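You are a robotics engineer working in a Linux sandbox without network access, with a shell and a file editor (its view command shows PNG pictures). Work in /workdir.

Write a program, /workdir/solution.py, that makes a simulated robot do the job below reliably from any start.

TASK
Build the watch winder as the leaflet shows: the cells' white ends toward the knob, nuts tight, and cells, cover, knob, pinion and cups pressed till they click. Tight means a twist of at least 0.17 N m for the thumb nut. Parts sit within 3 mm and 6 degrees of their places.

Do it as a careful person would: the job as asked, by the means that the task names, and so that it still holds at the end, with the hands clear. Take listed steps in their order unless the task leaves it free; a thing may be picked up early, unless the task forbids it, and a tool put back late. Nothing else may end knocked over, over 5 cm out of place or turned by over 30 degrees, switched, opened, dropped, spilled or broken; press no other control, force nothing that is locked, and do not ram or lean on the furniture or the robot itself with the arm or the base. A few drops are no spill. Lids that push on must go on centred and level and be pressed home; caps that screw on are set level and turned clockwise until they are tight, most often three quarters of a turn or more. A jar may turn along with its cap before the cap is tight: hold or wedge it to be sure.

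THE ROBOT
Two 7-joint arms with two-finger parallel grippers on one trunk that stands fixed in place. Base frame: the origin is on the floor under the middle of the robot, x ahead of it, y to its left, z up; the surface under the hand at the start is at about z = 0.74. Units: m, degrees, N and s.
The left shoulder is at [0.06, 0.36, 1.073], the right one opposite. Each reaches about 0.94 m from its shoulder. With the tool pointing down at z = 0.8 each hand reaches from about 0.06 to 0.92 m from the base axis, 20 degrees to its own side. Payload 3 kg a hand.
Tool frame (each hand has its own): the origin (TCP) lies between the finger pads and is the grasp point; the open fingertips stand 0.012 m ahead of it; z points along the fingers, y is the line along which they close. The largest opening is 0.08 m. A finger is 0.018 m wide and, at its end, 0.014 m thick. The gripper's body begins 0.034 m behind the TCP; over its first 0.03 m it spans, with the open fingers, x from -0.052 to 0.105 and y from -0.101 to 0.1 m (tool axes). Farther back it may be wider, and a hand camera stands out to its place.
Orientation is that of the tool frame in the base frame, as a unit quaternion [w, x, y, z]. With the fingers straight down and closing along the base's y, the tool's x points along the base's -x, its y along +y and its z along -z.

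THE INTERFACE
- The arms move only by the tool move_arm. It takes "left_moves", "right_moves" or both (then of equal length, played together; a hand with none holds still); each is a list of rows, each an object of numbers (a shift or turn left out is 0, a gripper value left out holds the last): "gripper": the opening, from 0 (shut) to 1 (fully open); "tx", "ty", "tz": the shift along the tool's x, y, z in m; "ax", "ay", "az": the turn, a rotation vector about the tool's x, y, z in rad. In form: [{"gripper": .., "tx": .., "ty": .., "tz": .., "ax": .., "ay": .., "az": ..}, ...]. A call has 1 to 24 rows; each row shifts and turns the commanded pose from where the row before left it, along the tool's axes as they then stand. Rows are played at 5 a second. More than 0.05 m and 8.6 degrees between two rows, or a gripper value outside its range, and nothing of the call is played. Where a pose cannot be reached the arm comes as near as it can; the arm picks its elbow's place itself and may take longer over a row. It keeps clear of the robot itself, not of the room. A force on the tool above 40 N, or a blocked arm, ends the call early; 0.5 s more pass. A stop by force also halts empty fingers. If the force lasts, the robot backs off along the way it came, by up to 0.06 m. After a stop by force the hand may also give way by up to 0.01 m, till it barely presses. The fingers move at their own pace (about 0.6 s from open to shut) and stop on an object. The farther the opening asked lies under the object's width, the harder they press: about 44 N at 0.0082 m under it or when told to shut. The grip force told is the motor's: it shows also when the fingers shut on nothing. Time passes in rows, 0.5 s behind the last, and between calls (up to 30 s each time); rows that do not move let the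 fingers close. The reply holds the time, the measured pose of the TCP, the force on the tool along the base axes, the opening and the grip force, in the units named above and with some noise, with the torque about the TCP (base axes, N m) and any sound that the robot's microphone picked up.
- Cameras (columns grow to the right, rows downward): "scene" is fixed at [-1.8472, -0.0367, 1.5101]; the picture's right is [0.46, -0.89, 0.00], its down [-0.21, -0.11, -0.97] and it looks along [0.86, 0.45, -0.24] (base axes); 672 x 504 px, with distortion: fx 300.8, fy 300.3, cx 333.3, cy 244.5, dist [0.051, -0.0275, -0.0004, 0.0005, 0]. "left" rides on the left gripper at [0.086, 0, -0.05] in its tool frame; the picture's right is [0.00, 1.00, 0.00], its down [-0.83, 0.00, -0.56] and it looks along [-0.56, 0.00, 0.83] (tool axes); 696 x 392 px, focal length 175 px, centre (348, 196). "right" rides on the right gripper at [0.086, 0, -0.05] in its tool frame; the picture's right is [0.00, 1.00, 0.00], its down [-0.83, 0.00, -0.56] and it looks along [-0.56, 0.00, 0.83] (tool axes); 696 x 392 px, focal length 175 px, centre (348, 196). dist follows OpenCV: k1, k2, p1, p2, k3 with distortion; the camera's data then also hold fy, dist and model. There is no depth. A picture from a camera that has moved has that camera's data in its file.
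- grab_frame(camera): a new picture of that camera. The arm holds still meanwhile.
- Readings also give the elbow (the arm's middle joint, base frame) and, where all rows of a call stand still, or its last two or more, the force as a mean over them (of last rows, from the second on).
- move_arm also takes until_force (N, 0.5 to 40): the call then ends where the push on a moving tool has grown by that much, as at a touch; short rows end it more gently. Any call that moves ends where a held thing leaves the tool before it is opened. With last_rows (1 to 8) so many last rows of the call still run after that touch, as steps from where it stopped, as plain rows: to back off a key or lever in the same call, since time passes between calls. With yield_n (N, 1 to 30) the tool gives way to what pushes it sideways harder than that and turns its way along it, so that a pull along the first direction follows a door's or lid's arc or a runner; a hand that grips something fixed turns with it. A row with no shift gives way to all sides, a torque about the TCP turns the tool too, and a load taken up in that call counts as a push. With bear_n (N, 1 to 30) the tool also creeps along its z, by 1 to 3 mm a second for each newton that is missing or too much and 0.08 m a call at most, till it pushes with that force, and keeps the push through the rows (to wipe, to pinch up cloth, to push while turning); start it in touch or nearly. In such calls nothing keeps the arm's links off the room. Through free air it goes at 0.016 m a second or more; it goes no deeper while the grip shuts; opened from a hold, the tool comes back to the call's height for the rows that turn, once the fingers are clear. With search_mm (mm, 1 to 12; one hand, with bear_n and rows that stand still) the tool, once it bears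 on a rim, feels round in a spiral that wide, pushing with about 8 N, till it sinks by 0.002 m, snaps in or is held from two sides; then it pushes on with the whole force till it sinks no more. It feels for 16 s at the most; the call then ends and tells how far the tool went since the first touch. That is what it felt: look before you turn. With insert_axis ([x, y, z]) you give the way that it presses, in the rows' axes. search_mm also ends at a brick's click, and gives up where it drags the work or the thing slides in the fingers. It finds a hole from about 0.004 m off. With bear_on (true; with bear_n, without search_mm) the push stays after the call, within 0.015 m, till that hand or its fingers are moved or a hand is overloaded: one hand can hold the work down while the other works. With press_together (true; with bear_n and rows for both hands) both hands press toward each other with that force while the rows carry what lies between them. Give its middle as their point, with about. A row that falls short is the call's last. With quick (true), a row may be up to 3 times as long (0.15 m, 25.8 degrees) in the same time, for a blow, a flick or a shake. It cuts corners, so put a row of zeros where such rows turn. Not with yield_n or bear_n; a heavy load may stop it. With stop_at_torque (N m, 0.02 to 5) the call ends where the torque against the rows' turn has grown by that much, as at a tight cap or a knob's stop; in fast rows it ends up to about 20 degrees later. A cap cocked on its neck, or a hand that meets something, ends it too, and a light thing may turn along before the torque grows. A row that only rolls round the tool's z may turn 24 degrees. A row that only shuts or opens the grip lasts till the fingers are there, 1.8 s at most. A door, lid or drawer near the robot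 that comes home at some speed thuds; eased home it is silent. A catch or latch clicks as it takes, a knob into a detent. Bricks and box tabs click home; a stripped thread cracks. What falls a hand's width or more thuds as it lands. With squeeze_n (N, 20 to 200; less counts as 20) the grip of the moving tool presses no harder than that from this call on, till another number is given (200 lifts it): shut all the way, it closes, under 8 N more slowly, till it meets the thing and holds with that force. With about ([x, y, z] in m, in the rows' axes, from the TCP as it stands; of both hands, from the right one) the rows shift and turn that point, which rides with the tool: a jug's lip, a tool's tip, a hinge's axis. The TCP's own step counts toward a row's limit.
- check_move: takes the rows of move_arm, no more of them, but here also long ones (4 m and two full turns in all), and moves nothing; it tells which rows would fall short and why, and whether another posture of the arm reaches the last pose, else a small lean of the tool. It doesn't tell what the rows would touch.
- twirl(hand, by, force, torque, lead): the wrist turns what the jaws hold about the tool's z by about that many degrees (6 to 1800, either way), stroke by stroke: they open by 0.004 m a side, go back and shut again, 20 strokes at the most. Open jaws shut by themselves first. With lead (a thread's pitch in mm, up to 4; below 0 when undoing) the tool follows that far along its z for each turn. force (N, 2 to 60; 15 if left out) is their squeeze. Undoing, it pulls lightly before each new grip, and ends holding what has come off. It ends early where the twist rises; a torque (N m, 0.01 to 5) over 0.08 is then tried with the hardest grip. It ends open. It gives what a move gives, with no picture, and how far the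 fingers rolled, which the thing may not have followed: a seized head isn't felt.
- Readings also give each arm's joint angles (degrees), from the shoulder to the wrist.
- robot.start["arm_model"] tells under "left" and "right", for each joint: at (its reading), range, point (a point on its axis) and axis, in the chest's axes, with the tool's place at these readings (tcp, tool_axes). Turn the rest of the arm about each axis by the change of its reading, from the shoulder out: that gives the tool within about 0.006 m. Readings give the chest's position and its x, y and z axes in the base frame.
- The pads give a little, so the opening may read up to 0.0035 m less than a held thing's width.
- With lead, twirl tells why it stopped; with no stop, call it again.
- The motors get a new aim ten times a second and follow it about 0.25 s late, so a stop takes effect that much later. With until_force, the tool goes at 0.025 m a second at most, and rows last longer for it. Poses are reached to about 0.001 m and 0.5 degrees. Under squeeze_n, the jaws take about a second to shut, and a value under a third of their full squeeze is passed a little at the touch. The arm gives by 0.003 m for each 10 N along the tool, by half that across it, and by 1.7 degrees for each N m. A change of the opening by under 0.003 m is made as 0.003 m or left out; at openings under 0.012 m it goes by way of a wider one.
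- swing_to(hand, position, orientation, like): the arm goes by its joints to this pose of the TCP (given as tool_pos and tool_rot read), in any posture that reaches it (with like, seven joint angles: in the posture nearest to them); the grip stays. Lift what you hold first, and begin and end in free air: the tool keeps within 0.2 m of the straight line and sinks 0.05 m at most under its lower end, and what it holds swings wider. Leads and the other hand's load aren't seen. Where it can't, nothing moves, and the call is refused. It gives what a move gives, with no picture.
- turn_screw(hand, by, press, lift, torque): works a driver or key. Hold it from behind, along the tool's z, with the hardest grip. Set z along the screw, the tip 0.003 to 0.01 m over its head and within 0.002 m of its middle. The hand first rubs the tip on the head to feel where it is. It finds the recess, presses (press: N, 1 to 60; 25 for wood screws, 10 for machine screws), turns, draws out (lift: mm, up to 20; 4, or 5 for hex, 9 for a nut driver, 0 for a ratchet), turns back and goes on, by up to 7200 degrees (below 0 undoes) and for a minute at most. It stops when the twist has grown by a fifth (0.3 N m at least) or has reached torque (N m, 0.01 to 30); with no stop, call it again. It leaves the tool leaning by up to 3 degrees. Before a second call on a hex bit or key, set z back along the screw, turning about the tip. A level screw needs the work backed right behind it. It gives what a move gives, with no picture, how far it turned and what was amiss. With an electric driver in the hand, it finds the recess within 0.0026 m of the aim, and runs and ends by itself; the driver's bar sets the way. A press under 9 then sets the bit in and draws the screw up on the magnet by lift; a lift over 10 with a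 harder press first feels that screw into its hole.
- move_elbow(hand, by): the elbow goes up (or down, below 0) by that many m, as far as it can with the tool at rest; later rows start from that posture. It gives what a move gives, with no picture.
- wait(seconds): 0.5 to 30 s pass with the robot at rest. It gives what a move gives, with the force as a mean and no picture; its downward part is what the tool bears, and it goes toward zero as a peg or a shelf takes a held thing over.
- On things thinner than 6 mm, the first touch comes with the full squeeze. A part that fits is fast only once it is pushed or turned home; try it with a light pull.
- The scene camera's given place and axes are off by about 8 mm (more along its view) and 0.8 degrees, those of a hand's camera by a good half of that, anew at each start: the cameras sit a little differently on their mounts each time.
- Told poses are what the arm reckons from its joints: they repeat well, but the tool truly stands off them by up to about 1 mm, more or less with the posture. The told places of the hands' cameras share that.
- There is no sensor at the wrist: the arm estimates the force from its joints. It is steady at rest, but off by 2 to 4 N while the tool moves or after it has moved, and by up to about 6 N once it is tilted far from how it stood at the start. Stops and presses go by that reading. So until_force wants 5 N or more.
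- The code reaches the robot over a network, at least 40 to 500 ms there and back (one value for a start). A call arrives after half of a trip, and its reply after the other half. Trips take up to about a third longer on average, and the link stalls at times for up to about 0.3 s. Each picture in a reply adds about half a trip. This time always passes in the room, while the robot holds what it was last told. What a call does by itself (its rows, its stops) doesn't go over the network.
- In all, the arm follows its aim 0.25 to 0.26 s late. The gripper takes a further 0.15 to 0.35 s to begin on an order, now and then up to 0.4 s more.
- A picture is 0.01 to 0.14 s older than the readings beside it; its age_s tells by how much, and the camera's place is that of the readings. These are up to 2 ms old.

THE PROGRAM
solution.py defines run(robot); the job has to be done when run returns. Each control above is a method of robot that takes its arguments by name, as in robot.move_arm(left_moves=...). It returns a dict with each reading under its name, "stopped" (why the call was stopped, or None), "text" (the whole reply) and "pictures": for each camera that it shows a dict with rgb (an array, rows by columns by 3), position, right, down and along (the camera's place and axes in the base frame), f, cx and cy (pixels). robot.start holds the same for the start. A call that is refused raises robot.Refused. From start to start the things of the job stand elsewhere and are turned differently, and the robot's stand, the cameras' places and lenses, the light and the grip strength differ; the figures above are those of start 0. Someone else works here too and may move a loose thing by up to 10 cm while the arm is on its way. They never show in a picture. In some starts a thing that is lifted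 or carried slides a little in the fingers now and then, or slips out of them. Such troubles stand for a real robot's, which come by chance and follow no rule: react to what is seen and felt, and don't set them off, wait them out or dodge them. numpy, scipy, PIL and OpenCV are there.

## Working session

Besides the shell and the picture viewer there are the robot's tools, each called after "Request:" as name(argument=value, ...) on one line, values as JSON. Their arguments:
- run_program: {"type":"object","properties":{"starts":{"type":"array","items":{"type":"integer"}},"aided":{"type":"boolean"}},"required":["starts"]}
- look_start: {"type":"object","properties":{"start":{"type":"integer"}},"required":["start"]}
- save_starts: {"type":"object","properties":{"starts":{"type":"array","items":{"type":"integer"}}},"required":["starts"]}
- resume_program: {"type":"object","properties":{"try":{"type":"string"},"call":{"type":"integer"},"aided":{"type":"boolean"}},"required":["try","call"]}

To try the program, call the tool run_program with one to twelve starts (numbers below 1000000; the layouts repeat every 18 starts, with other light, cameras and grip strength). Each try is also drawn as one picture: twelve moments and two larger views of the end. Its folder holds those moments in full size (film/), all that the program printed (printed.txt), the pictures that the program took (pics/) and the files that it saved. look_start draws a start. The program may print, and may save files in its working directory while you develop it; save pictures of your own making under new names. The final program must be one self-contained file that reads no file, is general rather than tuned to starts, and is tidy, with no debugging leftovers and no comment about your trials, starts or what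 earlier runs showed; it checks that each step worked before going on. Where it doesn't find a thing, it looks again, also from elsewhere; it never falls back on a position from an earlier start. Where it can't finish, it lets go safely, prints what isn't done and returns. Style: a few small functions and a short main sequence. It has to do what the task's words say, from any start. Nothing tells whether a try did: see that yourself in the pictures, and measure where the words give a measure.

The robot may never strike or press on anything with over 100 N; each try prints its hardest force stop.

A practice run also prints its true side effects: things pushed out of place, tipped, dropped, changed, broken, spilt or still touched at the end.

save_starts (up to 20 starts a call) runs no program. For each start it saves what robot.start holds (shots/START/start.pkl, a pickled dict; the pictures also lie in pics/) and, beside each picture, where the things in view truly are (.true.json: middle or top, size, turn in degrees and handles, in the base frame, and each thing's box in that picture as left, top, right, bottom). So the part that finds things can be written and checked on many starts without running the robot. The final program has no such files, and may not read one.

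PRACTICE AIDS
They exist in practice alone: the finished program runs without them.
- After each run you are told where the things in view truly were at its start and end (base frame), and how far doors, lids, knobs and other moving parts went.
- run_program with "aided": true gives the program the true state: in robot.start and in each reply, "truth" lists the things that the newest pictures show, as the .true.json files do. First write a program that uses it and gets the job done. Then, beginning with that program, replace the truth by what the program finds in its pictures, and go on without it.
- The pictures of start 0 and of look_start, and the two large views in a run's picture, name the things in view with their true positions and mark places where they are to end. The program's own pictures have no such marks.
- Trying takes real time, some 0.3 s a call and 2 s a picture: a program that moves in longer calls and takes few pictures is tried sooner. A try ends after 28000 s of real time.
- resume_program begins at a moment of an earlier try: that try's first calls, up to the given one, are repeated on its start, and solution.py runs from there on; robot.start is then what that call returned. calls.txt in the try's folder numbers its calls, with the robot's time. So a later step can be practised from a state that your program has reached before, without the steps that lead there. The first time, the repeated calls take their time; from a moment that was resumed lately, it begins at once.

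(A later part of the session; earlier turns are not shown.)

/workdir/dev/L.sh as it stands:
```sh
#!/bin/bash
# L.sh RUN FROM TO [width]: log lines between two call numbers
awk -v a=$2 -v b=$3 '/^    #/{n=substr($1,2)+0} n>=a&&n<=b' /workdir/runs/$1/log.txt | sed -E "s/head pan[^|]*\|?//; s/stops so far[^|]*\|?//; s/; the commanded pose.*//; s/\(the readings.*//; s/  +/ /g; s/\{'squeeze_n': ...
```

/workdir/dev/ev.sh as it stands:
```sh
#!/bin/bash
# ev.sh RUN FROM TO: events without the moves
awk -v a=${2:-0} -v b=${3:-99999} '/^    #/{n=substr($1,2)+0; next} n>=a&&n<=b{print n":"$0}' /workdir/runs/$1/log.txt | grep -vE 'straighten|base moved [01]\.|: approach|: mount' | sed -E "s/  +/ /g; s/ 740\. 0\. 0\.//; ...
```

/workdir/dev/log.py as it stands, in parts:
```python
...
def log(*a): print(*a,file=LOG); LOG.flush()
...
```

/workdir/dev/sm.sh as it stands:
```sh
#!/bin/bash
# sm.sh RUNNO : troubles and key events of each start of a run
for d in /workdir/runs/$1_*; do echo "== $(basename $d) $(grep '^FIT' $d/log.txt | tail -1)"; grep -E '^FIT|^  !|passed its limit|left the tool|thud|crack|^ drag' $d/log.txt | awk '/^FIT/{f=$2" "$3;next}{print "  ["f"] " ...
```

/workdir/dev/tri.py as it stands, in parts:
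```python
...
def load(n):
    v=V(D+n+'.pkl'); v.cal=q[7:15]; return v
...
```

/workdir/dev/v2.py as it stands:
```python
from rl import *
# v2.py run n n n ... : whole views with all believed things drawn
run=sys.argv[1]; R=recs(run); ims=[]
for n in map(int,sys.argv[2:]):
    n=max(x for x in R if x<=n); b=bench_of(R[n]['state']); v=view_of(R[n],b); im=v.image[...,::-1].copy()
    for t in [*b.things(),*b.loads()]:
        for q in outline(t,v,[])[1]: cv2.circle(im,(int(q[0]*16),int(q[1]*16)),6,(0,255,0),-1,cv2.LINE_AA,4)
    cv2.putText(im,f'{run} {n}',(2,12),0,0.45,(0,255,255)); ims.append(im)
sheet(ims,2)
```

Request:
run_program(starts=[1,10,11,12,3,4,6,9,13,16,20,26], aided=true)

```text
start 1: the program ran to its end; ended at 1516 s after 898 calls; force stops 0; side effects: none; picture: runs/032_start1/film.png
truly, at the start (base frame, m): winder base middle [0.656, -0.024, 0.775], turned -98.0 degrees; motor middle [0.596, 0.284, 0.759], turned -85.0 degrees; small gear middle [0.616, 0.157, 0.747], turned 136.0 degrees; large gear middle [0.81, 0.112, 0.756], turned 15.0 degrees; spacer middle [0.477, 0.098, 0.754], turned 154.0 degrees; small gear middle [0.576, 0.416, 0.747], turned 31.0 degrees; large gear middle [0.512, 0.41, 0.756], turned 129.0 degrees; spacer middle [0.755, 0.121, 0.754], turned -95.0 degrees; brass bridge middle [0.535, -0.03, 0.757], turned -90.0 degrees; gold watch middle [0.807, -0.05, 0.758], turned 118.0 degrees; silver watch middle [0.792, -0.252, 0.758], turned -68.0 degrees; cell middle [0.679, 0.382, 0.747], turned 10.0 degrees; cell middle [0.54, 0.327, 0.747], turned -11.0 degrees; cell cover middle [0.706, 0.22, 0.75], turned -73.0 degrees; red pinion middle [0.649, 0.278, 0.747], turned 163.0 degrees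; thumb nut middle [0.831, -0.122, 0.747], turned -52.0 degrees
truly, at the end (base frame, m): winder base middle [0.655, -0.024, 0.775], turned -98.0 degrees; motor middle [0.675, -0.027, 0.767], turned -98.0 degrees; small gear middle [0.677, -0.009, 0.783], turned 99.0 degrees; large gear middle [0.682, 0.024, 0.792], turned 8.0 degrees; spacer middle [0.66, -0.124, 0.776], turned 146.0 degrees; large gear middle [0.667, -0.079, 0.792], turned 82.0 degrees; spacer middle [0.689, 0.07, 0.776], turned -103.0 degrees; brass bridge middle [0.675, -0.027, 0.794], turned -98.0 degrees; gold watch middle [0.682, 0.024, 0.83], turned -98.0 degrees; silver watch middle [0.667, -0.078, 0.83], turned -98.0 degrees; cell cover middle [0.617, -0.018, 0.773], turned -98.0 degrees; thumb nut middle [0.689, 0.07, 0.803], turned 14.0 degrees; watch cup middle [0.682, 0.024, 0.813], turned -138.0 degrees; thumb nut middle [0.66, -0.124, 0.803], turned -129.0 degrees; watch cup middle [0.667, -0.079, 0.813], turned -161.0 degrees; speed knob middle [0.605, -0.104, 0.77], turned -60.0 degrees
Attempt 1: the cup was dropped.
The watch winder is built.

start 10: the program ran to its end; ended at 2328 s after 1092 calls; force stops 0; side effects: none; picture: runs/032_start10/film.png
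truly, at the start (base frame, m): winder base middle [0.525, -0.13, 0.775], turned -90.0 degrees; motor middle [0.44, 0.158, 0.759], turned -88.0 degrees; small gear middle [0.679, 0.022, 0.747], turned 136.0 degrees; large gear middle [0.359, 0.24, 0.756], turned -139.0 degrees; spacer middle [0.329, 0.324, 0.754], turned 169.0 degrees; small gear middle [0.436, 0.236, 0.747], turned 153.0 degrees; large gear middle [0.563, 0.089, 0.756], turned 127.0 degrees; spacer middle [0.687, -0.106, 0.754], turned 174.0 degrees; brass bridge middle [0.357, -0.199, 0.757], turned -102.0 degrees; gold watch middle [0.544, -0.446, 0.758], turned 170.0 degrees; silver watch middle [0.548, -0.311, 0.758], turned -26.0 degrees; cell middle [0.519, 0.236, 0.747], turned -172.0 degrees; cell middle [0.486, 0.074, 0.747], turned 102.0 degrees; cell cover middle [0.632, 0.282, 0.75], turned 18.0 degrees; red pinion middle [0.413, 0.003, 0.747], turned -63.0 degrees; thumb nut middle [0.433, -0.099, 0.747], turned 167.0 degrees
truly, at the end (base frame, m): winder base middle [0.525, -0.131, 0.775], turned -90.0 degrees; motor middle [0.544, -0.131, 0.767], turned -90.0 degrees; small gear middle [0.545, -0.114, 0.783], turned 75.0 degrees; large gear middle [0.544, -0.079, 0.792], turned -168.0 degrees; spacer middle [0.544, -0.033, 0.776], turned 128.0 degrees; small gear middle [0.545, -0.149, 0.783], turned 120.0 degrees; large gear middle [0.545, -0.183, 0.792], turned 126.0 degrees; spacer middle [0.545, -0.23, 0.776], turned -165.0 degrees; brass bridge middle [0.398, -0.188, 0.752], turned -97.0 degrees; gold watch middle [0.544, -0.446, 0.758], turned 170.0 degrees; silver watch middle [0.548, -0.311, 0.758], turned -26.0 degrees; cell cover middle [0.487, -0.132, 0.773], turned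 -90.0 degrees; red pinion middle [0.544, -0.131, 0.782], turned -63.0 degrees; thumb nut middle [0.433, -0.099, 0.747], turned 171.0 degrees; watch cup middle [0.664, -0.381, 0.754], turned 113.0 degrees; thumb nut middle [0.461, -0.345, 0.747], turned -149.0 degrees
Attempt 1: the cover was dropped.
Attempt 1: the spacer was dropped.
Attempt 1: the spacer was dropped.
Attempt 2: the spacer was dropped.
Attempt 1: the bridge was dropped.
Attempt 2: no hand can bring the bridge nearer.
Attempt 3: no hand can bring the bridge nearer.
Attempt 4: no hand can bring the bridge nearer.
Attempt 5: no hand can bring the bridge nearer.
Attempt 6: no hand can bring the bridge nearer.
Attempt 7: no hand can bring the bridge nearer.
Attempt 8: no hand can bring the bridge nearer.
Stopped: the attempts are used up. Not fitted: bridge, thumb nut, thumb nut, cup, cup, gold watch, silver watch.

start 11: the program ran to its end; ended at 1924 s after 1109 calls; force stops 0; side effects: none; picture: runs/032_start11/film.png
truly, at the start (base frame, m): winder base middle [0.632, -0.061, 0.775], turned -83.0 degrees; motor middle [0.694, 0.097, 0.759], turned -108.0 degrees; small gear middle [0.505, 0.017, 0.747], turned -132.0 degrees; large gear middle [0.372, 0.189, 0.756], turned 99.0 degrees; spacer middle [0.511, 0.337, 0.754], turned -23.0 degrees; small gear middle [0.533, 0.179, 0.747], turned 24.0 degrees; large gear middle [0.469, 0.281, 0.756], turned 98.0 degrees; spacer middle [0.399, 0.262, 0.754], turned 174.0 degrees; brass bridge middle [0.416, -0.102, 0.757], turned -68.0 degrees; gold watch middle [0.523, -0.372, 0.758], turned -49.0 degrees; silver watch middle [0.632, -0.337, 0.758], turned -143.0 degrees; cell middle [0.685, 0.159, 0.747], turned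 -4.0 degrees; cell middle [0.531, -0.121, 0.747], turned 73.0 degrees; cell cover middle [0.635, 0.34, 0.75], turned 65.0 degrees; red pinion middle [0.583, 0.166, 0.747], turned 126.0 degrees; thumb nut middle [0.377, -0.544, 0.747], turned -171.0 degrees
truly, at the end (base frame, m): winder base middle [0.631, -0.061, 0.775], turned -83.0 degrees; motor middle [0.651, -0.059, 0.767], turned -83.0 degrees; small gear middle [0.653, -0.077, 0.783], turned -125.0 degrees; large gear middle [0.657, -0.111, 0.792], turned 91.0 degrees; spacer middle [0.639, 0.038, 0.776], turned -62.0 degrees; small gear middle [0.649, -0.041, 0.783], turned 31.0 degrees; large gear middle [0.644, -0.008, 0.792], turned 73.0 degrees; spacer middle [0.663, -0.156, 0.776], turned -97.0 degrees; brass bridge middle [0.651, -0.058, 0.794], turned -83.0 degrees; gold watch middle [0.644, -0.008, 0.83], turned -83.0 degrees; silver watch middle [0.658, -0.111, 0.83], turned -83.0 degrees; cell cover middle [0.593, -0.066, 0.773], turned 97.0 degrees; red pinion middle [0.651, -0.059, 0.782], turned -129.0 degrees; thumb nut middle [0.663, -0.156, 0.803], turned -107.0 degrees; watch cup middle [0.644, -0.008, 0.813], turned -36.0 degrees; thumb nut middle [0.639, 0.038, 0.803], turned 141.0 degrees
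Attempt 1: the pinion was dropped.
Attempt 1: the spacer met something on its way down.
Attempt 2: the spacer slipped out of the fingers.
The watch winder is built.

start 12: the program ran to its end; ended at 1252 s after 840 calls; force stops 0; side effects: none; picture: runs/032_start12/film.png
truly, at the start (base frame, m): winder base middle [0.664, -0.072, 0.775], turned 95.0 degrees; motor middle [0.827, -0.029, 0.759], turned 68.0 degrees; small gear middle [0.552, 0.035, 0.747], turned -84.0 degrees; large gear middle [0.852, 0.223, 0.756], turned -151.0 degrees; spacer middle [0.6, 0.351, 0.754], turned 81.0 degrees; small gear middle [0.72, 0.26, 0.747], turned -26.0 degrees; large gear middle [0.796, 0.406, 0.756], turned -58.0 degrees; spacer middle [0.641, 0.44, 0.754], turned -98.0 degrees; brass bridge middle [0.495, -0.095, 0.757], turned -89.0 degrees; gold watch middle [0.488, -0.256, 0.758], turned -92.0 degrees; silver watch middle [0.692, -0.318, 0.758], turned -136.0 degrees; cell middle [0.642, 0.156, 0.747], turned 91.0 degrees; cell middle [0.705, 0.207, 0.747], turned 175.0 degrees; cell cover middle [0.579, 0.287, 0.75], turned -25.0 degrees; red pinion middle [0.49, 0.093, 0.747], turned 21.0 degrees; thumb nut middle [0.792, -0.416, 0.747], turned 140.0 degrees
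truly, at the end (base frame, m): winder base middle [0.663, -0.073, 0.775], turned 97.0 degrees; motor middle [0.643, -0.075, 0.767], turned 97.0 degrees; large gear middle [0.65, -0.127, 0.792], turned -145.0 degrees; spacer middle [0.632, 0.022, 0.776], turned 44.0 degrees; large gear middle [0.638, -0.024, 0.792], turned -97.0 degrees; spacer middle [0.655, -0.173, 0.776], turned -123.0 degrees; brass bridge middle [0.644, -0.075, 0.794], turned -83.0 degrees; gold watch middle [0.649, -0.128, 0.83], turned 96.0 degrees; silver watch middle [0.637, -0.023, 0.83], turned 96.0 degrees; cell cover middle [0.701, -0.069, 0.773], turned -83.0 degrees; thumb nut middle [0.655, -0.173, 0.803], turned 170.0 degrees; watch cup middle [0.638, -0.024, 0.813], turned 35.0 degrees; thumb nut middle [0.632, 0.022, 0.803], turned 164.0 degrees; watch cup middle [0.65, -0.127, 0.813], turned -128.0 degrees; speed knob middle [0.691, 0.017, 0.77], turned 5.0 degrees
The watch winder is built.

start 3: the program ran to its end; ended at 2182 s after 1327 calls; force stops 1, the hardest at 40 N; side effects: none; picture: runs/032_start3/film.png
truly, at the start (base frame, m): winder base middle [0.578, -0.262, 0.775], turned -12.0 degrees; motor middle [0.318, -0.014, 0.759], turned 167.0 degrees; small gear middle [0.552, -0.088, 0.747], turned 140.0 degrees; large gear middle [0.516, 0.031, 0.756], turned -19.0 degrees; spacer middle [0.452, 0.047, 0.754], turned 54.0 degrees; small gear middle [0.465, 0.233, 0.747], turned 145.0 degrees; large gear middle [0.391, 0.174, 0.756], turned 19.0 degrees; spacer middle [0.582, 0.187, 0.754], turned -32.0 degrees; brass bridge middle [0.373, -0.18, 0.757], turned -86.0 degrees; gold watch middle [0.521, -0.576, 0.758], turned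 38.0 degrees; silver watch middle [0.762, -0.459, 0.758], turned 16.0 degrees; cell middle [0.735, 0.112, 0.747], turned 111.0 degrees; cell middle [0.468, -0.143, 0.747], turned 171.0 degrees; cell cover middle [0.382, 0.331, 0.75], turned 138.0 degrees; red pinion middle [0.59, 0.12, 0.747], turned -83.0 degrees; thumb nut middle [0.523, -0.37, 0.747], turned 168.0 degrees
truly, at the end (base frame, m): winder base middle [0.578, -0.263, 0.775], turned -12.0 degrees; motor middle [0.583, -0.243, 0.767], turned -12.0 degrees; large gear middle [0.634, -0.255, 0.792], turned -120.0 degrees; spacer middle [0.678, -0.264, 0.776], turned -49.0 degrees; large gear middle [0.531, -0.233, 0.792], turned -99.0 degrees; spacer middle [0.487, -0.222, 0.776], turned -134.0 degrees; brass bridge middle [0.583, -0.244, 0.794], turned 168.0 degrees; gold watch middle [0.531, -0.232, 0.83], turned -12.0 degrees; silver watch middle [0.633, -0.255, 0.83], turned -12.0 degrees; cell cover middle [0.57, -0.3, 0.773], turned -12.0 degrees; thumb nut middle [0.487, -0.223, 0.803], turned 72.0 degrees; watch cup middle [0.634, -0.255, 0.813], turned 153.0 degrees; thumb nut middle [0.678, -0.264, 0.803], turned 50.0 degrees; watch cup middle [0.531, -0.233, 0.813], turned 116.0 degrees; speed knob middle [0.654, -0.319, 0.77], turned -125.0 degrees; cooling coil middle [0.43, 0.73, 0.782], turned -90.0 degrees
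Attempt 1: the cell slipped out of the fingers.
Attempt 2: the cell was dropped.
Attempt 1: the cell slipped out of the fingers.
Attempt 1: the large gear was dropped.
Attempt 2: the large gear does not go in.
Attempt 1: the thumb nut slipped out of the fingers.
Attempt 1: the gold watch was dropped.
The watch winder is built.

start 4: the program ran to its end; ended at 2173 s after 1438 calls; force stops 0; side effects: none; picture: runs/032_start4/film.png
truly, at the start (base frame, m): winder base middle [0.724, -0.105, 0.775], turned -163.0 degrees; motor middle [0.7, 0.18, 0.759], turned 71.0 degrees; small gear middle [0.693, 0.017, 0.747], turned -67.0 degrees; large gear middle [0.591, 0.374, 0.756], turned -88.0 degrees; spacer middle [0.783, 0.133, 0.754], turned 71.0 degrees; small gear middle [0.724, 0.347, 0.747], turned -160.0 degrees; large gear middle [0.498, 0.249, 0.756], turned 73.0 degrees; spacer middle [0.837, 0.042, 0.754], turned -107.0 degrees; brass bridge middle [0.54, -0.099, 0.757], turned -97.0 degrees; gold watch middle [0.512, -0.421, 0.758], turned 178.0 degrees; silver watch middle [0.785, -0.345, 0.758], turned 159.0 degrees; cell middle [0.656, 0.229, 0.747], turned -157.0 degrees; cell middle [0.485, 0.144, 0.747], turned -116.0 degrees; cell cover middle [0.592, 0.228, 0.75], turned -85.0 degrees; red pinion middle [0.615, 0.124, 0.747], turned 62.0 degrees; thumb nut middle [0.872, -0.296, 0.747], turned -128.0 degrees
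truly, at the end (base frame, m): winder base middle [0.713, -0.145, 0.775], turned 178.0 degrees; motor middle [0.712, -0.165, 0.767], turned 178.0 degrees; large gear middle [0.764, -0.167, 0.792], turned 151.0 degrees; spacer middle [0.615, -0.161, 0.776], turned 130.0 degrees; large gear middle [0.66, -0.163, 0.792], turned -37.0 degrees; brass bridge middle [0.712, -0.165, 0.794], turned 178.0 degrees; gold watch middle [0.764, -0.168, 0.83], turned 178.0 degrees; silver watch middle [0.66, -0.163, 0.83], turned 178.0 degrees; cell cover middle [0.715, -0.107, 0.773], turned 178.0 degrees; watch cup middle [0.66, -0.163, 0.813], turned -129.0 degrees; thumb nut middle [0.614, -0.161, 0.803], turned 80.0 degrees; watch cup middle [0.764, -0.167, 0.813], turned -9.0 degrees; speed knob middle [0.629, -0.103, 0.77], turned -22.0 degrees
Attempt 1: the motor was dropped.
Attempt 1: the spacer was dropped.
Attempt 2: the spacer was dropped.
Attempt 1: the thumb nut was dropped.
Attempt 1: the cup was dropped.
Attempt 1: the gold watch was dropped.
The watch winder is built.

start 6: the program ran to its end; ended at 1568 s after 788 calls; force stops 0; side effects: none; picture: runs/032_start6/film.png
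truly, at the start (base frame, m): winder base middle [0.677, -0.019, 0.775], turned -89.0 degrees; motor middle [0.49, -0.18, 0.759], turned 2.0 degrees; small gear middle [0.822, 0.022, 0.747], turned 164.0 degrees; large gear middle [0.783, -0.041, 0.756], turned -2.0 degrees; spacer middle [0.812, 0.277, 0.754], turned 6.0 degrees; small gear middle [0.498, 0.274, 0.747], turned -96.0 degrees; large gear middle [0.665, 0.284, 0.756], turned 58.0 degrees; spacer middle [0.585, 0.162, 0.754], turned -145.0 degrees; brass bridge middle [0.531, -0.016, 0.757], turned -87.0 degrees; gold watch middle [0.722, -0.247, 0.758], turned 170.0 degrees; silver watch middle [0.83, -0.291, 0.758], turned 132.0 degrees; cell middle [0.651, 0.445, 0.747], turned 35.0 degrees; cell middle [0.529, 0.402, 0.747], turned 51.0 degrees; cell cover middle [0.772, 0.183, 0.75], turned -112.0 degrees; red pinion middle [0.797, 0.089, 0.747], turned -67.0 degrees; thumb nut middle [0.588, -0.385, 0.747], turned -112.0 degrees
truly, at the end (base frame, m): 
Attempt 1: the small gear was dropped.
Attempt 1: the left hand met something on its way down.
Attempt 2: the left hand met something on its way down.
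Attempt 3: the left hand met something on its way down.
Attempt 4: the left hand met something on its way down.
Attempt 5: the left hand met something on its way down.
Attempt 6: the left hand met something on its way down.
Attempt 7: the left hand met something on its way down.
Attempt 8: the left hand met something on its way down.
Stopped: the attempts are used up. Not fitted: small gear, large gear, large gear, spacer, spacer, bridge, thumb nut, thumb nut, cup, cup, gold watch, silver watch.

start 9: the program ran to its end; ended at 1086 s after 726 calls; force stops 1, the hardest at 40 N; side effects: none; picture: runs/032_start9/film.png
truly, at the start (base frame, m): winder base middle [0.625, -0.181, 0.775], turned -102.0 degrees; motor middle [0.525, 0.181, 0.759], turned -46.0 degrees; small gear middle [0.341, 0.07, 0.747], turned -110.0 degrees; large gear middle [0.593, 0.149, 0.756], turned -114.0 degrees; spacer middle [0.564, 0.024, 0.754], turned -140.0 degrees; small gear middle [0.598, -0.028, 0.747], turned -153.0 degrees; large gear middle [0.665, 0.058, 0.756], turned -41.0 degrees; spacer middle [0.583, 0.277, 0.754], turned -2.0 degrees; brass bridge middle [0.362, -0.108, 0.757], turned -91.0 degrees; gold watch middle [0.457, -0.49, 0.758], turned 11.0 degrees; silver watch middle [0.556, -0.461, 0.758], turned -127.0 degrees; cell middle [0.729, 0.209, 0.747], turned -44.0 degrees; cell middle [0.449, 0.093, 0.747], turned 98.0 degrees; cell cover middle [0.391, 0.256, 0.75], turned -132.0 degrees; red pinion middle [0.501, -0.079, 0.747], turned -16.0 degrees; watch cup middle [0.469, -0.375, 0.754], turned -171.0 degrees
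truly, at the end (base frame, m): winder base middle [0.613, -0.185, 0.775], turned -91.0 degrees; motor middle [0.633, -0.185, 0.767], turned -91.0 degrees; small gear middle [0.633, -0.203, 0.783], turned -126.0 degrees; large gear middle [0.635, -0.134, 0.792], turned -116.0 degrees; spacer middle [0.631, -0.284, 0.776], turned -127.0 degrees; small gear middle [0.634, -0.167, 0.783], turned -141.0 degrees; large gear middle [0.632, -0.238, 0.792], turned 18.0 degrees; spacer middle [0.636, -0.088, 0.776], turned -34.0 degrees; brass bridge middle [0.409, -0.122, 0.743], turned -92.0 degrees; gold watch middle [0.457, -0.49, 0.758], turned 11.0 degrees; silver watch middle [0.556, -0.461, 0.758], turned -127.0 degrees; cell cover middle [0.575, -0.184, 0.773], turned -91.0 degrees; red pinion middle [0.633, -0.185, 0.782], turned -2.0 degrees; thumb nut middle [0.346, -0.525, 0.747], turned 179.0 degrees; watch cup middle [0.469, -0.375, 0.754], turned -171.0 degrees; thumb nut middle [0.495, -0.024, 0.747], turned 64.0 degrees
Attempt 1: the bridge was dropped.
Attempt 2: no hand can bring the bridge nearer.
Attempt 3: no hand can bring the bridge nearer.
Attempt 4: no hand can bring the bridge nearer.
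Attempt 5: no hand can bring the bridge nearer.
Attempt 6: no hand can bring the bridge nearer.
Attempt 7: no hand can bring the bridge nearer.
Attempt 8: no hand can bring the bridge nearer.
Stopped: the attempts are used up. Not fitted: bridge, thumb nut, thumb nut, cup, cup, gold watch, silver watch.

start 13: the program ran to its end; ended at 2400 s after 1193 calls; force stops 0; side effects: none; picture: runs/032_start13/film.png
truly, at the start (base frame, m): winder base middle [0.761, 0.02, 0.775], turned -33.0 degrees; motor middle [0.822, -0.131, 0.759], turned 77.0 degrees; small gear middle [0.737, 0.351, 0.747], turned -116.0 degrees; large gear middle [0.765, 0.25, 0.756], turned -41.0 degrees; spacer middle [0.807, 0.173, 0.754], turned 85.0 degrees; small gear middle [0.67, 0.432, 0.747], turned 112.0 degrees; large gear middle [0.885, 0.385, 0.756], turned -111.0 degrees; spacer middle [0.856, 0.224, 0.754], turned 45.0 degrees; brass bridge middle [0.585, -0.019, 0.757], turned -88.0 degrees; gold watch middle [0.786, -0.282, 0.758], turned 130.0 degrees; silver watch middle [0.892, -0.198, 0.758], turned 99.0 degrees; cell middle [0.549, 0.329, 0.747], turned -70.0 degrees; cell middle [0.677, 0.233, 0.747], turned -121.0 degrees; cell cover middle [0.789, 0.496, 0.75], turned 27.0 degrees; red pinion middle [0.529, 0.211, 0.747], turned 158.0 degrees; thumb nut middle [0.615, -0.157, 0.747], turned -73.0 degrees
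truly, at the end (base frame, m): winder base middle [0.721, 0.019, 0.775], turned -73.0 degrees; motor middle [0.74, 0.025, 0.767], turned 107.0 degrees; small gear middle [0.735, 0.042, 0.783], turned -143.0 degrees; large gear middle [0.755, -0.025, 0.792], turned -25.0 degrees; spacer middle [0.769, -0.068, 0.776], turned 72.0 degrees; small gear middle [0.746, 0.008, 0.783], turned 84.0 degrees; large gear middle [0.726, 0.075, 0.792], turned -140.0 degrees; spacer middle [0.712, 0.119, 0.776], turned 62.0 degrees; brass bridge middle [0.741, 0.025, 0.794], turned -73.0 degrees; gold watch middle [0.726, 0.075, 0.83], turned -73.0 degrees; silver watch middle [0.755, -0.025, 0.83], turned -72.0 degrees; cell cover middle [0.685, 0.008, 0.773], turned -73.0 degrees; red pinion middle [0.74, 0.025, 0.782], turned 160.0 degrees; thumb nut middle [0.769, -0.069, 0.803], turned -50.0 degrees; watch cup middle [0.726, 0.075, 0.813], turned 63.0 degrees; thumb nut middle [0.712, 0.119, 0.803], turned -24.0 degrees
Attempt 1: the motor was dropped.
Attempt 1: the thumb nut was dropped.
Attempt 1: the silver watch was dropped.
The watch winder is built.

start 16: the program ran to its end; ended at 1590 s after 1068 calls; force stops 2, the hardest at 40 N; side effects: none; picture: runs/032_start16/film.png
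truly, at the start (base frame, m): winder base middle [0.51, -0.115, 0.775], turned 92.0 degrees; motor middle [0.608, 0.137, 0.759], turned -22.0 degrees; large gear middle [0.631, 0.353, 0.756], turned -141.0 degrees; spacer middle [0.493, 0.48, 0.754], turned 82.0 degrees; large gear middle [0.625, 0.239, 0.756], turned 171.0 degrees; brass bridge middle [0.374, -0.053, 0.757], turned -74.0 degrees; gold watch middle [0.586, -0.299, 0.758], turned 24.0 degrees; silver watch middle [0.636, -0.096, 0.758], turned -66.0 degrees; cell middle [0.474, 0.386, 0.747], turned -32.0 degrees; cell middle [0.462, 0.166, 0.747], turned 34.0 degrees; cell cover middle [0.506, 0.286, 0.75], turned -97.0 degrees; watch cup middle [0.44, -0.439, 0.754], turned 83.0 degrees; thumb nut middle [0.53, -0.418, 0.747], turned 136.0 degrees; speed knob middle [0.686, -0.361, 0.748], turned -25.0 degrees; leaflet middle [0.805, -0.032, 0.873], turned -93.0 degrees; bridge rest middle [0.374, -0.053, 0.747], turned -74.0 degrees
truly, at the end (base frame, m): winder base middle [0.509, -0.121, 0.775], turned 88.0 degrees; motor middle [0.488, -0.12, 0.767], turned -92.0 degrees; small gear middle [0.488, -0.138, 0.783], turned -94.0 degrees; large gear middle [0.49, -0.068, 0.792], turned 172.0 degrees; spacer middle [0.492, -0.022, 0.776], turned 19.0 degrees; large gear middle [0.487, -0.172, 0.792], turned 138.0 degrees; spacer middle [0.485, -0.218, 0.776], turned 63.0 degrees; brass bridge middle [0.489, -0.119, 0.794], turned -92.0 degrees; gold watch middle [0.487, -0.172, 0.83], turned 88.0 degrees; silver watch middle [0.49, -0.068, 0.83], turned 89.0 degrees; cell cover middle [0.547, -0.122, 0.773], turned -92.0 degrees; thumb nut middle [0.485, -0.218, 0.803], turned -8.0 degrees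; watch cup middle [0.49, -0.068, 0.813], turned 141.0 degrees; thumb nut middle [0.492, -0.022, 0.803], turned 160.0 degrees; watch cup middle [0.487, -0.172, 0.813], turned 69.0 degrees; speed knob middle [0.55, -0.036, 0.77], turned 17.0 degrees
Attempt 1: the thumb nut was dropped.
Attempt 1: the cup was dropped.
The watch winder is built.

start 20: the program ran to its end; ended at 1607 s after 1014 calls; force stops 0; side effects: none; picture: runs/032_start20/film.png
truly, at the start (base frame, m): winder base middle [0.612, -0.042, 0.775], turned -84.0 degrees; motor middle [0.438, 0.026, 0.759], turned -161.0 degrees; small gear middle [0.673, 0.229, 0.747], turned 69.0 degrees; large gear middle [0.758, 0.018, 0.756], turned -153.0 degrees; spacer middle [0.496, 0.406, 0.754], turned 119.0 degrees; small gear middle [0.663, 0.472, 0.747], turned 89.0 degrees; large gear middle [0.448, 0.282, 0.756], turned 53.0 degrees; spacer middle [0.629, 0.338, 0.754], turned -25.0 degrees; brass bridge middle [0.5, -0.075, 0.757], turned -88.0 degrees; gold watch middle [0.664, -0.227, 0.758], turned -22.0 degrees; silver watch middle [0.497, -0.269, 0.758], turned -152.0 degrees; cell middle [0.662, 0.291, 0.747], turned 34.0 degrees; cell middle [0.436, 0.067, 0.747], turned 0.0 degrees; cell cover middle [0.745, 0.234, 0.75], turned 84.0 degrees; red pinion middle [0.583, 0.139, 0.747], turned -163.0 degrees; thumb nut middle [0.593, -0.3, 0.747], turned 145.0 degrees
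truly, at the end (base frame, m): winder base middle [0.61, -0.042, 0.775], turned -84.0 degrees; motor middle [0.63, -0.04, 0.767], turned -84.0 degrees; large gear middle [0.625, 0.012, 0.792], turned -157.0 degrees; spacer middle [0.62, 0.058, 0.776], turned 80.0 degrees; large gear middle [0.636, -0.091, 0.792], turned 25.0 degrees; spacer middle [0.641, -0.137, 0.776], turned -66.0 degrees; brass bridge middle [0.631, -0.039, 0.794], turned -84.0 degrees; gold watch middle [0.624, 0.012, 0.83], turned -84.0 degrees; silver watch middle [0.636, -0.091, 0.83], turned -84.0 degrees; cell cover middle [0.573, -0.046, 0.773], turned 96.0 degrees; thumb nut middle [0.641, -0.137, 0.803], turned -179.0 degrees; watch cup middle [0.636, -0.091, 0.813], turned -179.0 degrees; thumb nut middle [0.62, 0.058, 0.803], turned 108.0 degrees; watch cup middle [0.625, 0.012, 0.813], turned 96.0 degrees; speed knob middle [0.582, -0.131, 0.77], turned -122.0 degrees
Attempt 1: the cell was dropped.
Attempt 1: the thumb nut was dropped.
Attempt 1: the cup was dropped.
The watch winder is built.

start 26: the program ran to its end; ended at 1319 s after 780 calls; force stops 0; side effects: none; picture: runs/032_start26/film.png
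truly, at the start (base frame, m): winder base middle [0.567, -0.13, 0.775], turned -94.0 degrees; motor middle [0.395, 0.296, 0.759], turned -134.0 degrees; small gear middle [0.73, 0.408, 0.747], turned 84.0 degrees; large gear middle [0.576, 0.092, 0.756], turned 43.0 degrees; spacer middle [0.527, 0.158, 0.754], turned 14.0 degrees; small gear middle [0.595, 0.277, 0.747], turned -152.0 degrees; large gear middle [0.52, 0.264, 0.756], turned 98.0 degrees; spacer middle [0.518, 0.195, 0.754], turned 131.0 degrees; brass bridge middle [0.444, -0.099, 0.757], turned -95.0 degrees; gold watch middle [0.704, -0.082, 0.758], turned -138.0 degrees; silver watch middle [0.538, -0.323, 0.758], turned -53.0 degrees; cell middle [0.673, 0.103, 0.747], turned 39.0 degrees; cell middle [0.692, 0.04, 0.747], turned 13.0 degrees; cell cover middle [0.455, 0.295, 0.75], turned -90.0 degrees; red pinion middle [0.626, 0.15, 0.747], turned -20.0 degrees; thumb nut middle [0.386, 0.023, 0.747], turned -164.0 degrees
truly, at the end (base frame, m): winder base middle [0.567, -0.13, 0.775], turned -94.0 degrees; motor middle [0.587, -0.132, 0.767], turned -94.0 degrees; small gear middle [0.588, -0.114, 0.783], turned 34.0 degrees; large gear middle [0.582, -0.183, 0.792], turned 38.0 degrees; spacer middle [0.579, -0.229, 0.776], turned 10.0 degrees; small gear middle [0.585, -0.149, 0.783], turned 174.0 degrees; large gear middle [0.59, -0.08, 0.792], turned 64.0 degrees; brass bridge middle [0.587, -0.132, 0.794], turned -94.0 degrees; gold watch middle [0.59, -0.08, 0.83], turned -94.0 degrees; silver watch middle [0.582, -0.184, 0.83], turned -95.0 degrees; cell cover middle [0.529, -0.127, 0.773], turned -94.0 degrees; red pinion middle [0.587, -0.132, 0.782], turned -54.0 degrees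; thumb nut middle [0.579, -0.229, 0.803], turned 170.0 degrees; watch cup middle [0.59, -0.08, 0.813], turned 169.0 degrees; watch cup middle [0.582, -0.183, 0.813], turned -50.0 degrees; speed knob middle [0.522, -0.213, 0.77], turned 161.0 degrees
The watch winder is built.
```

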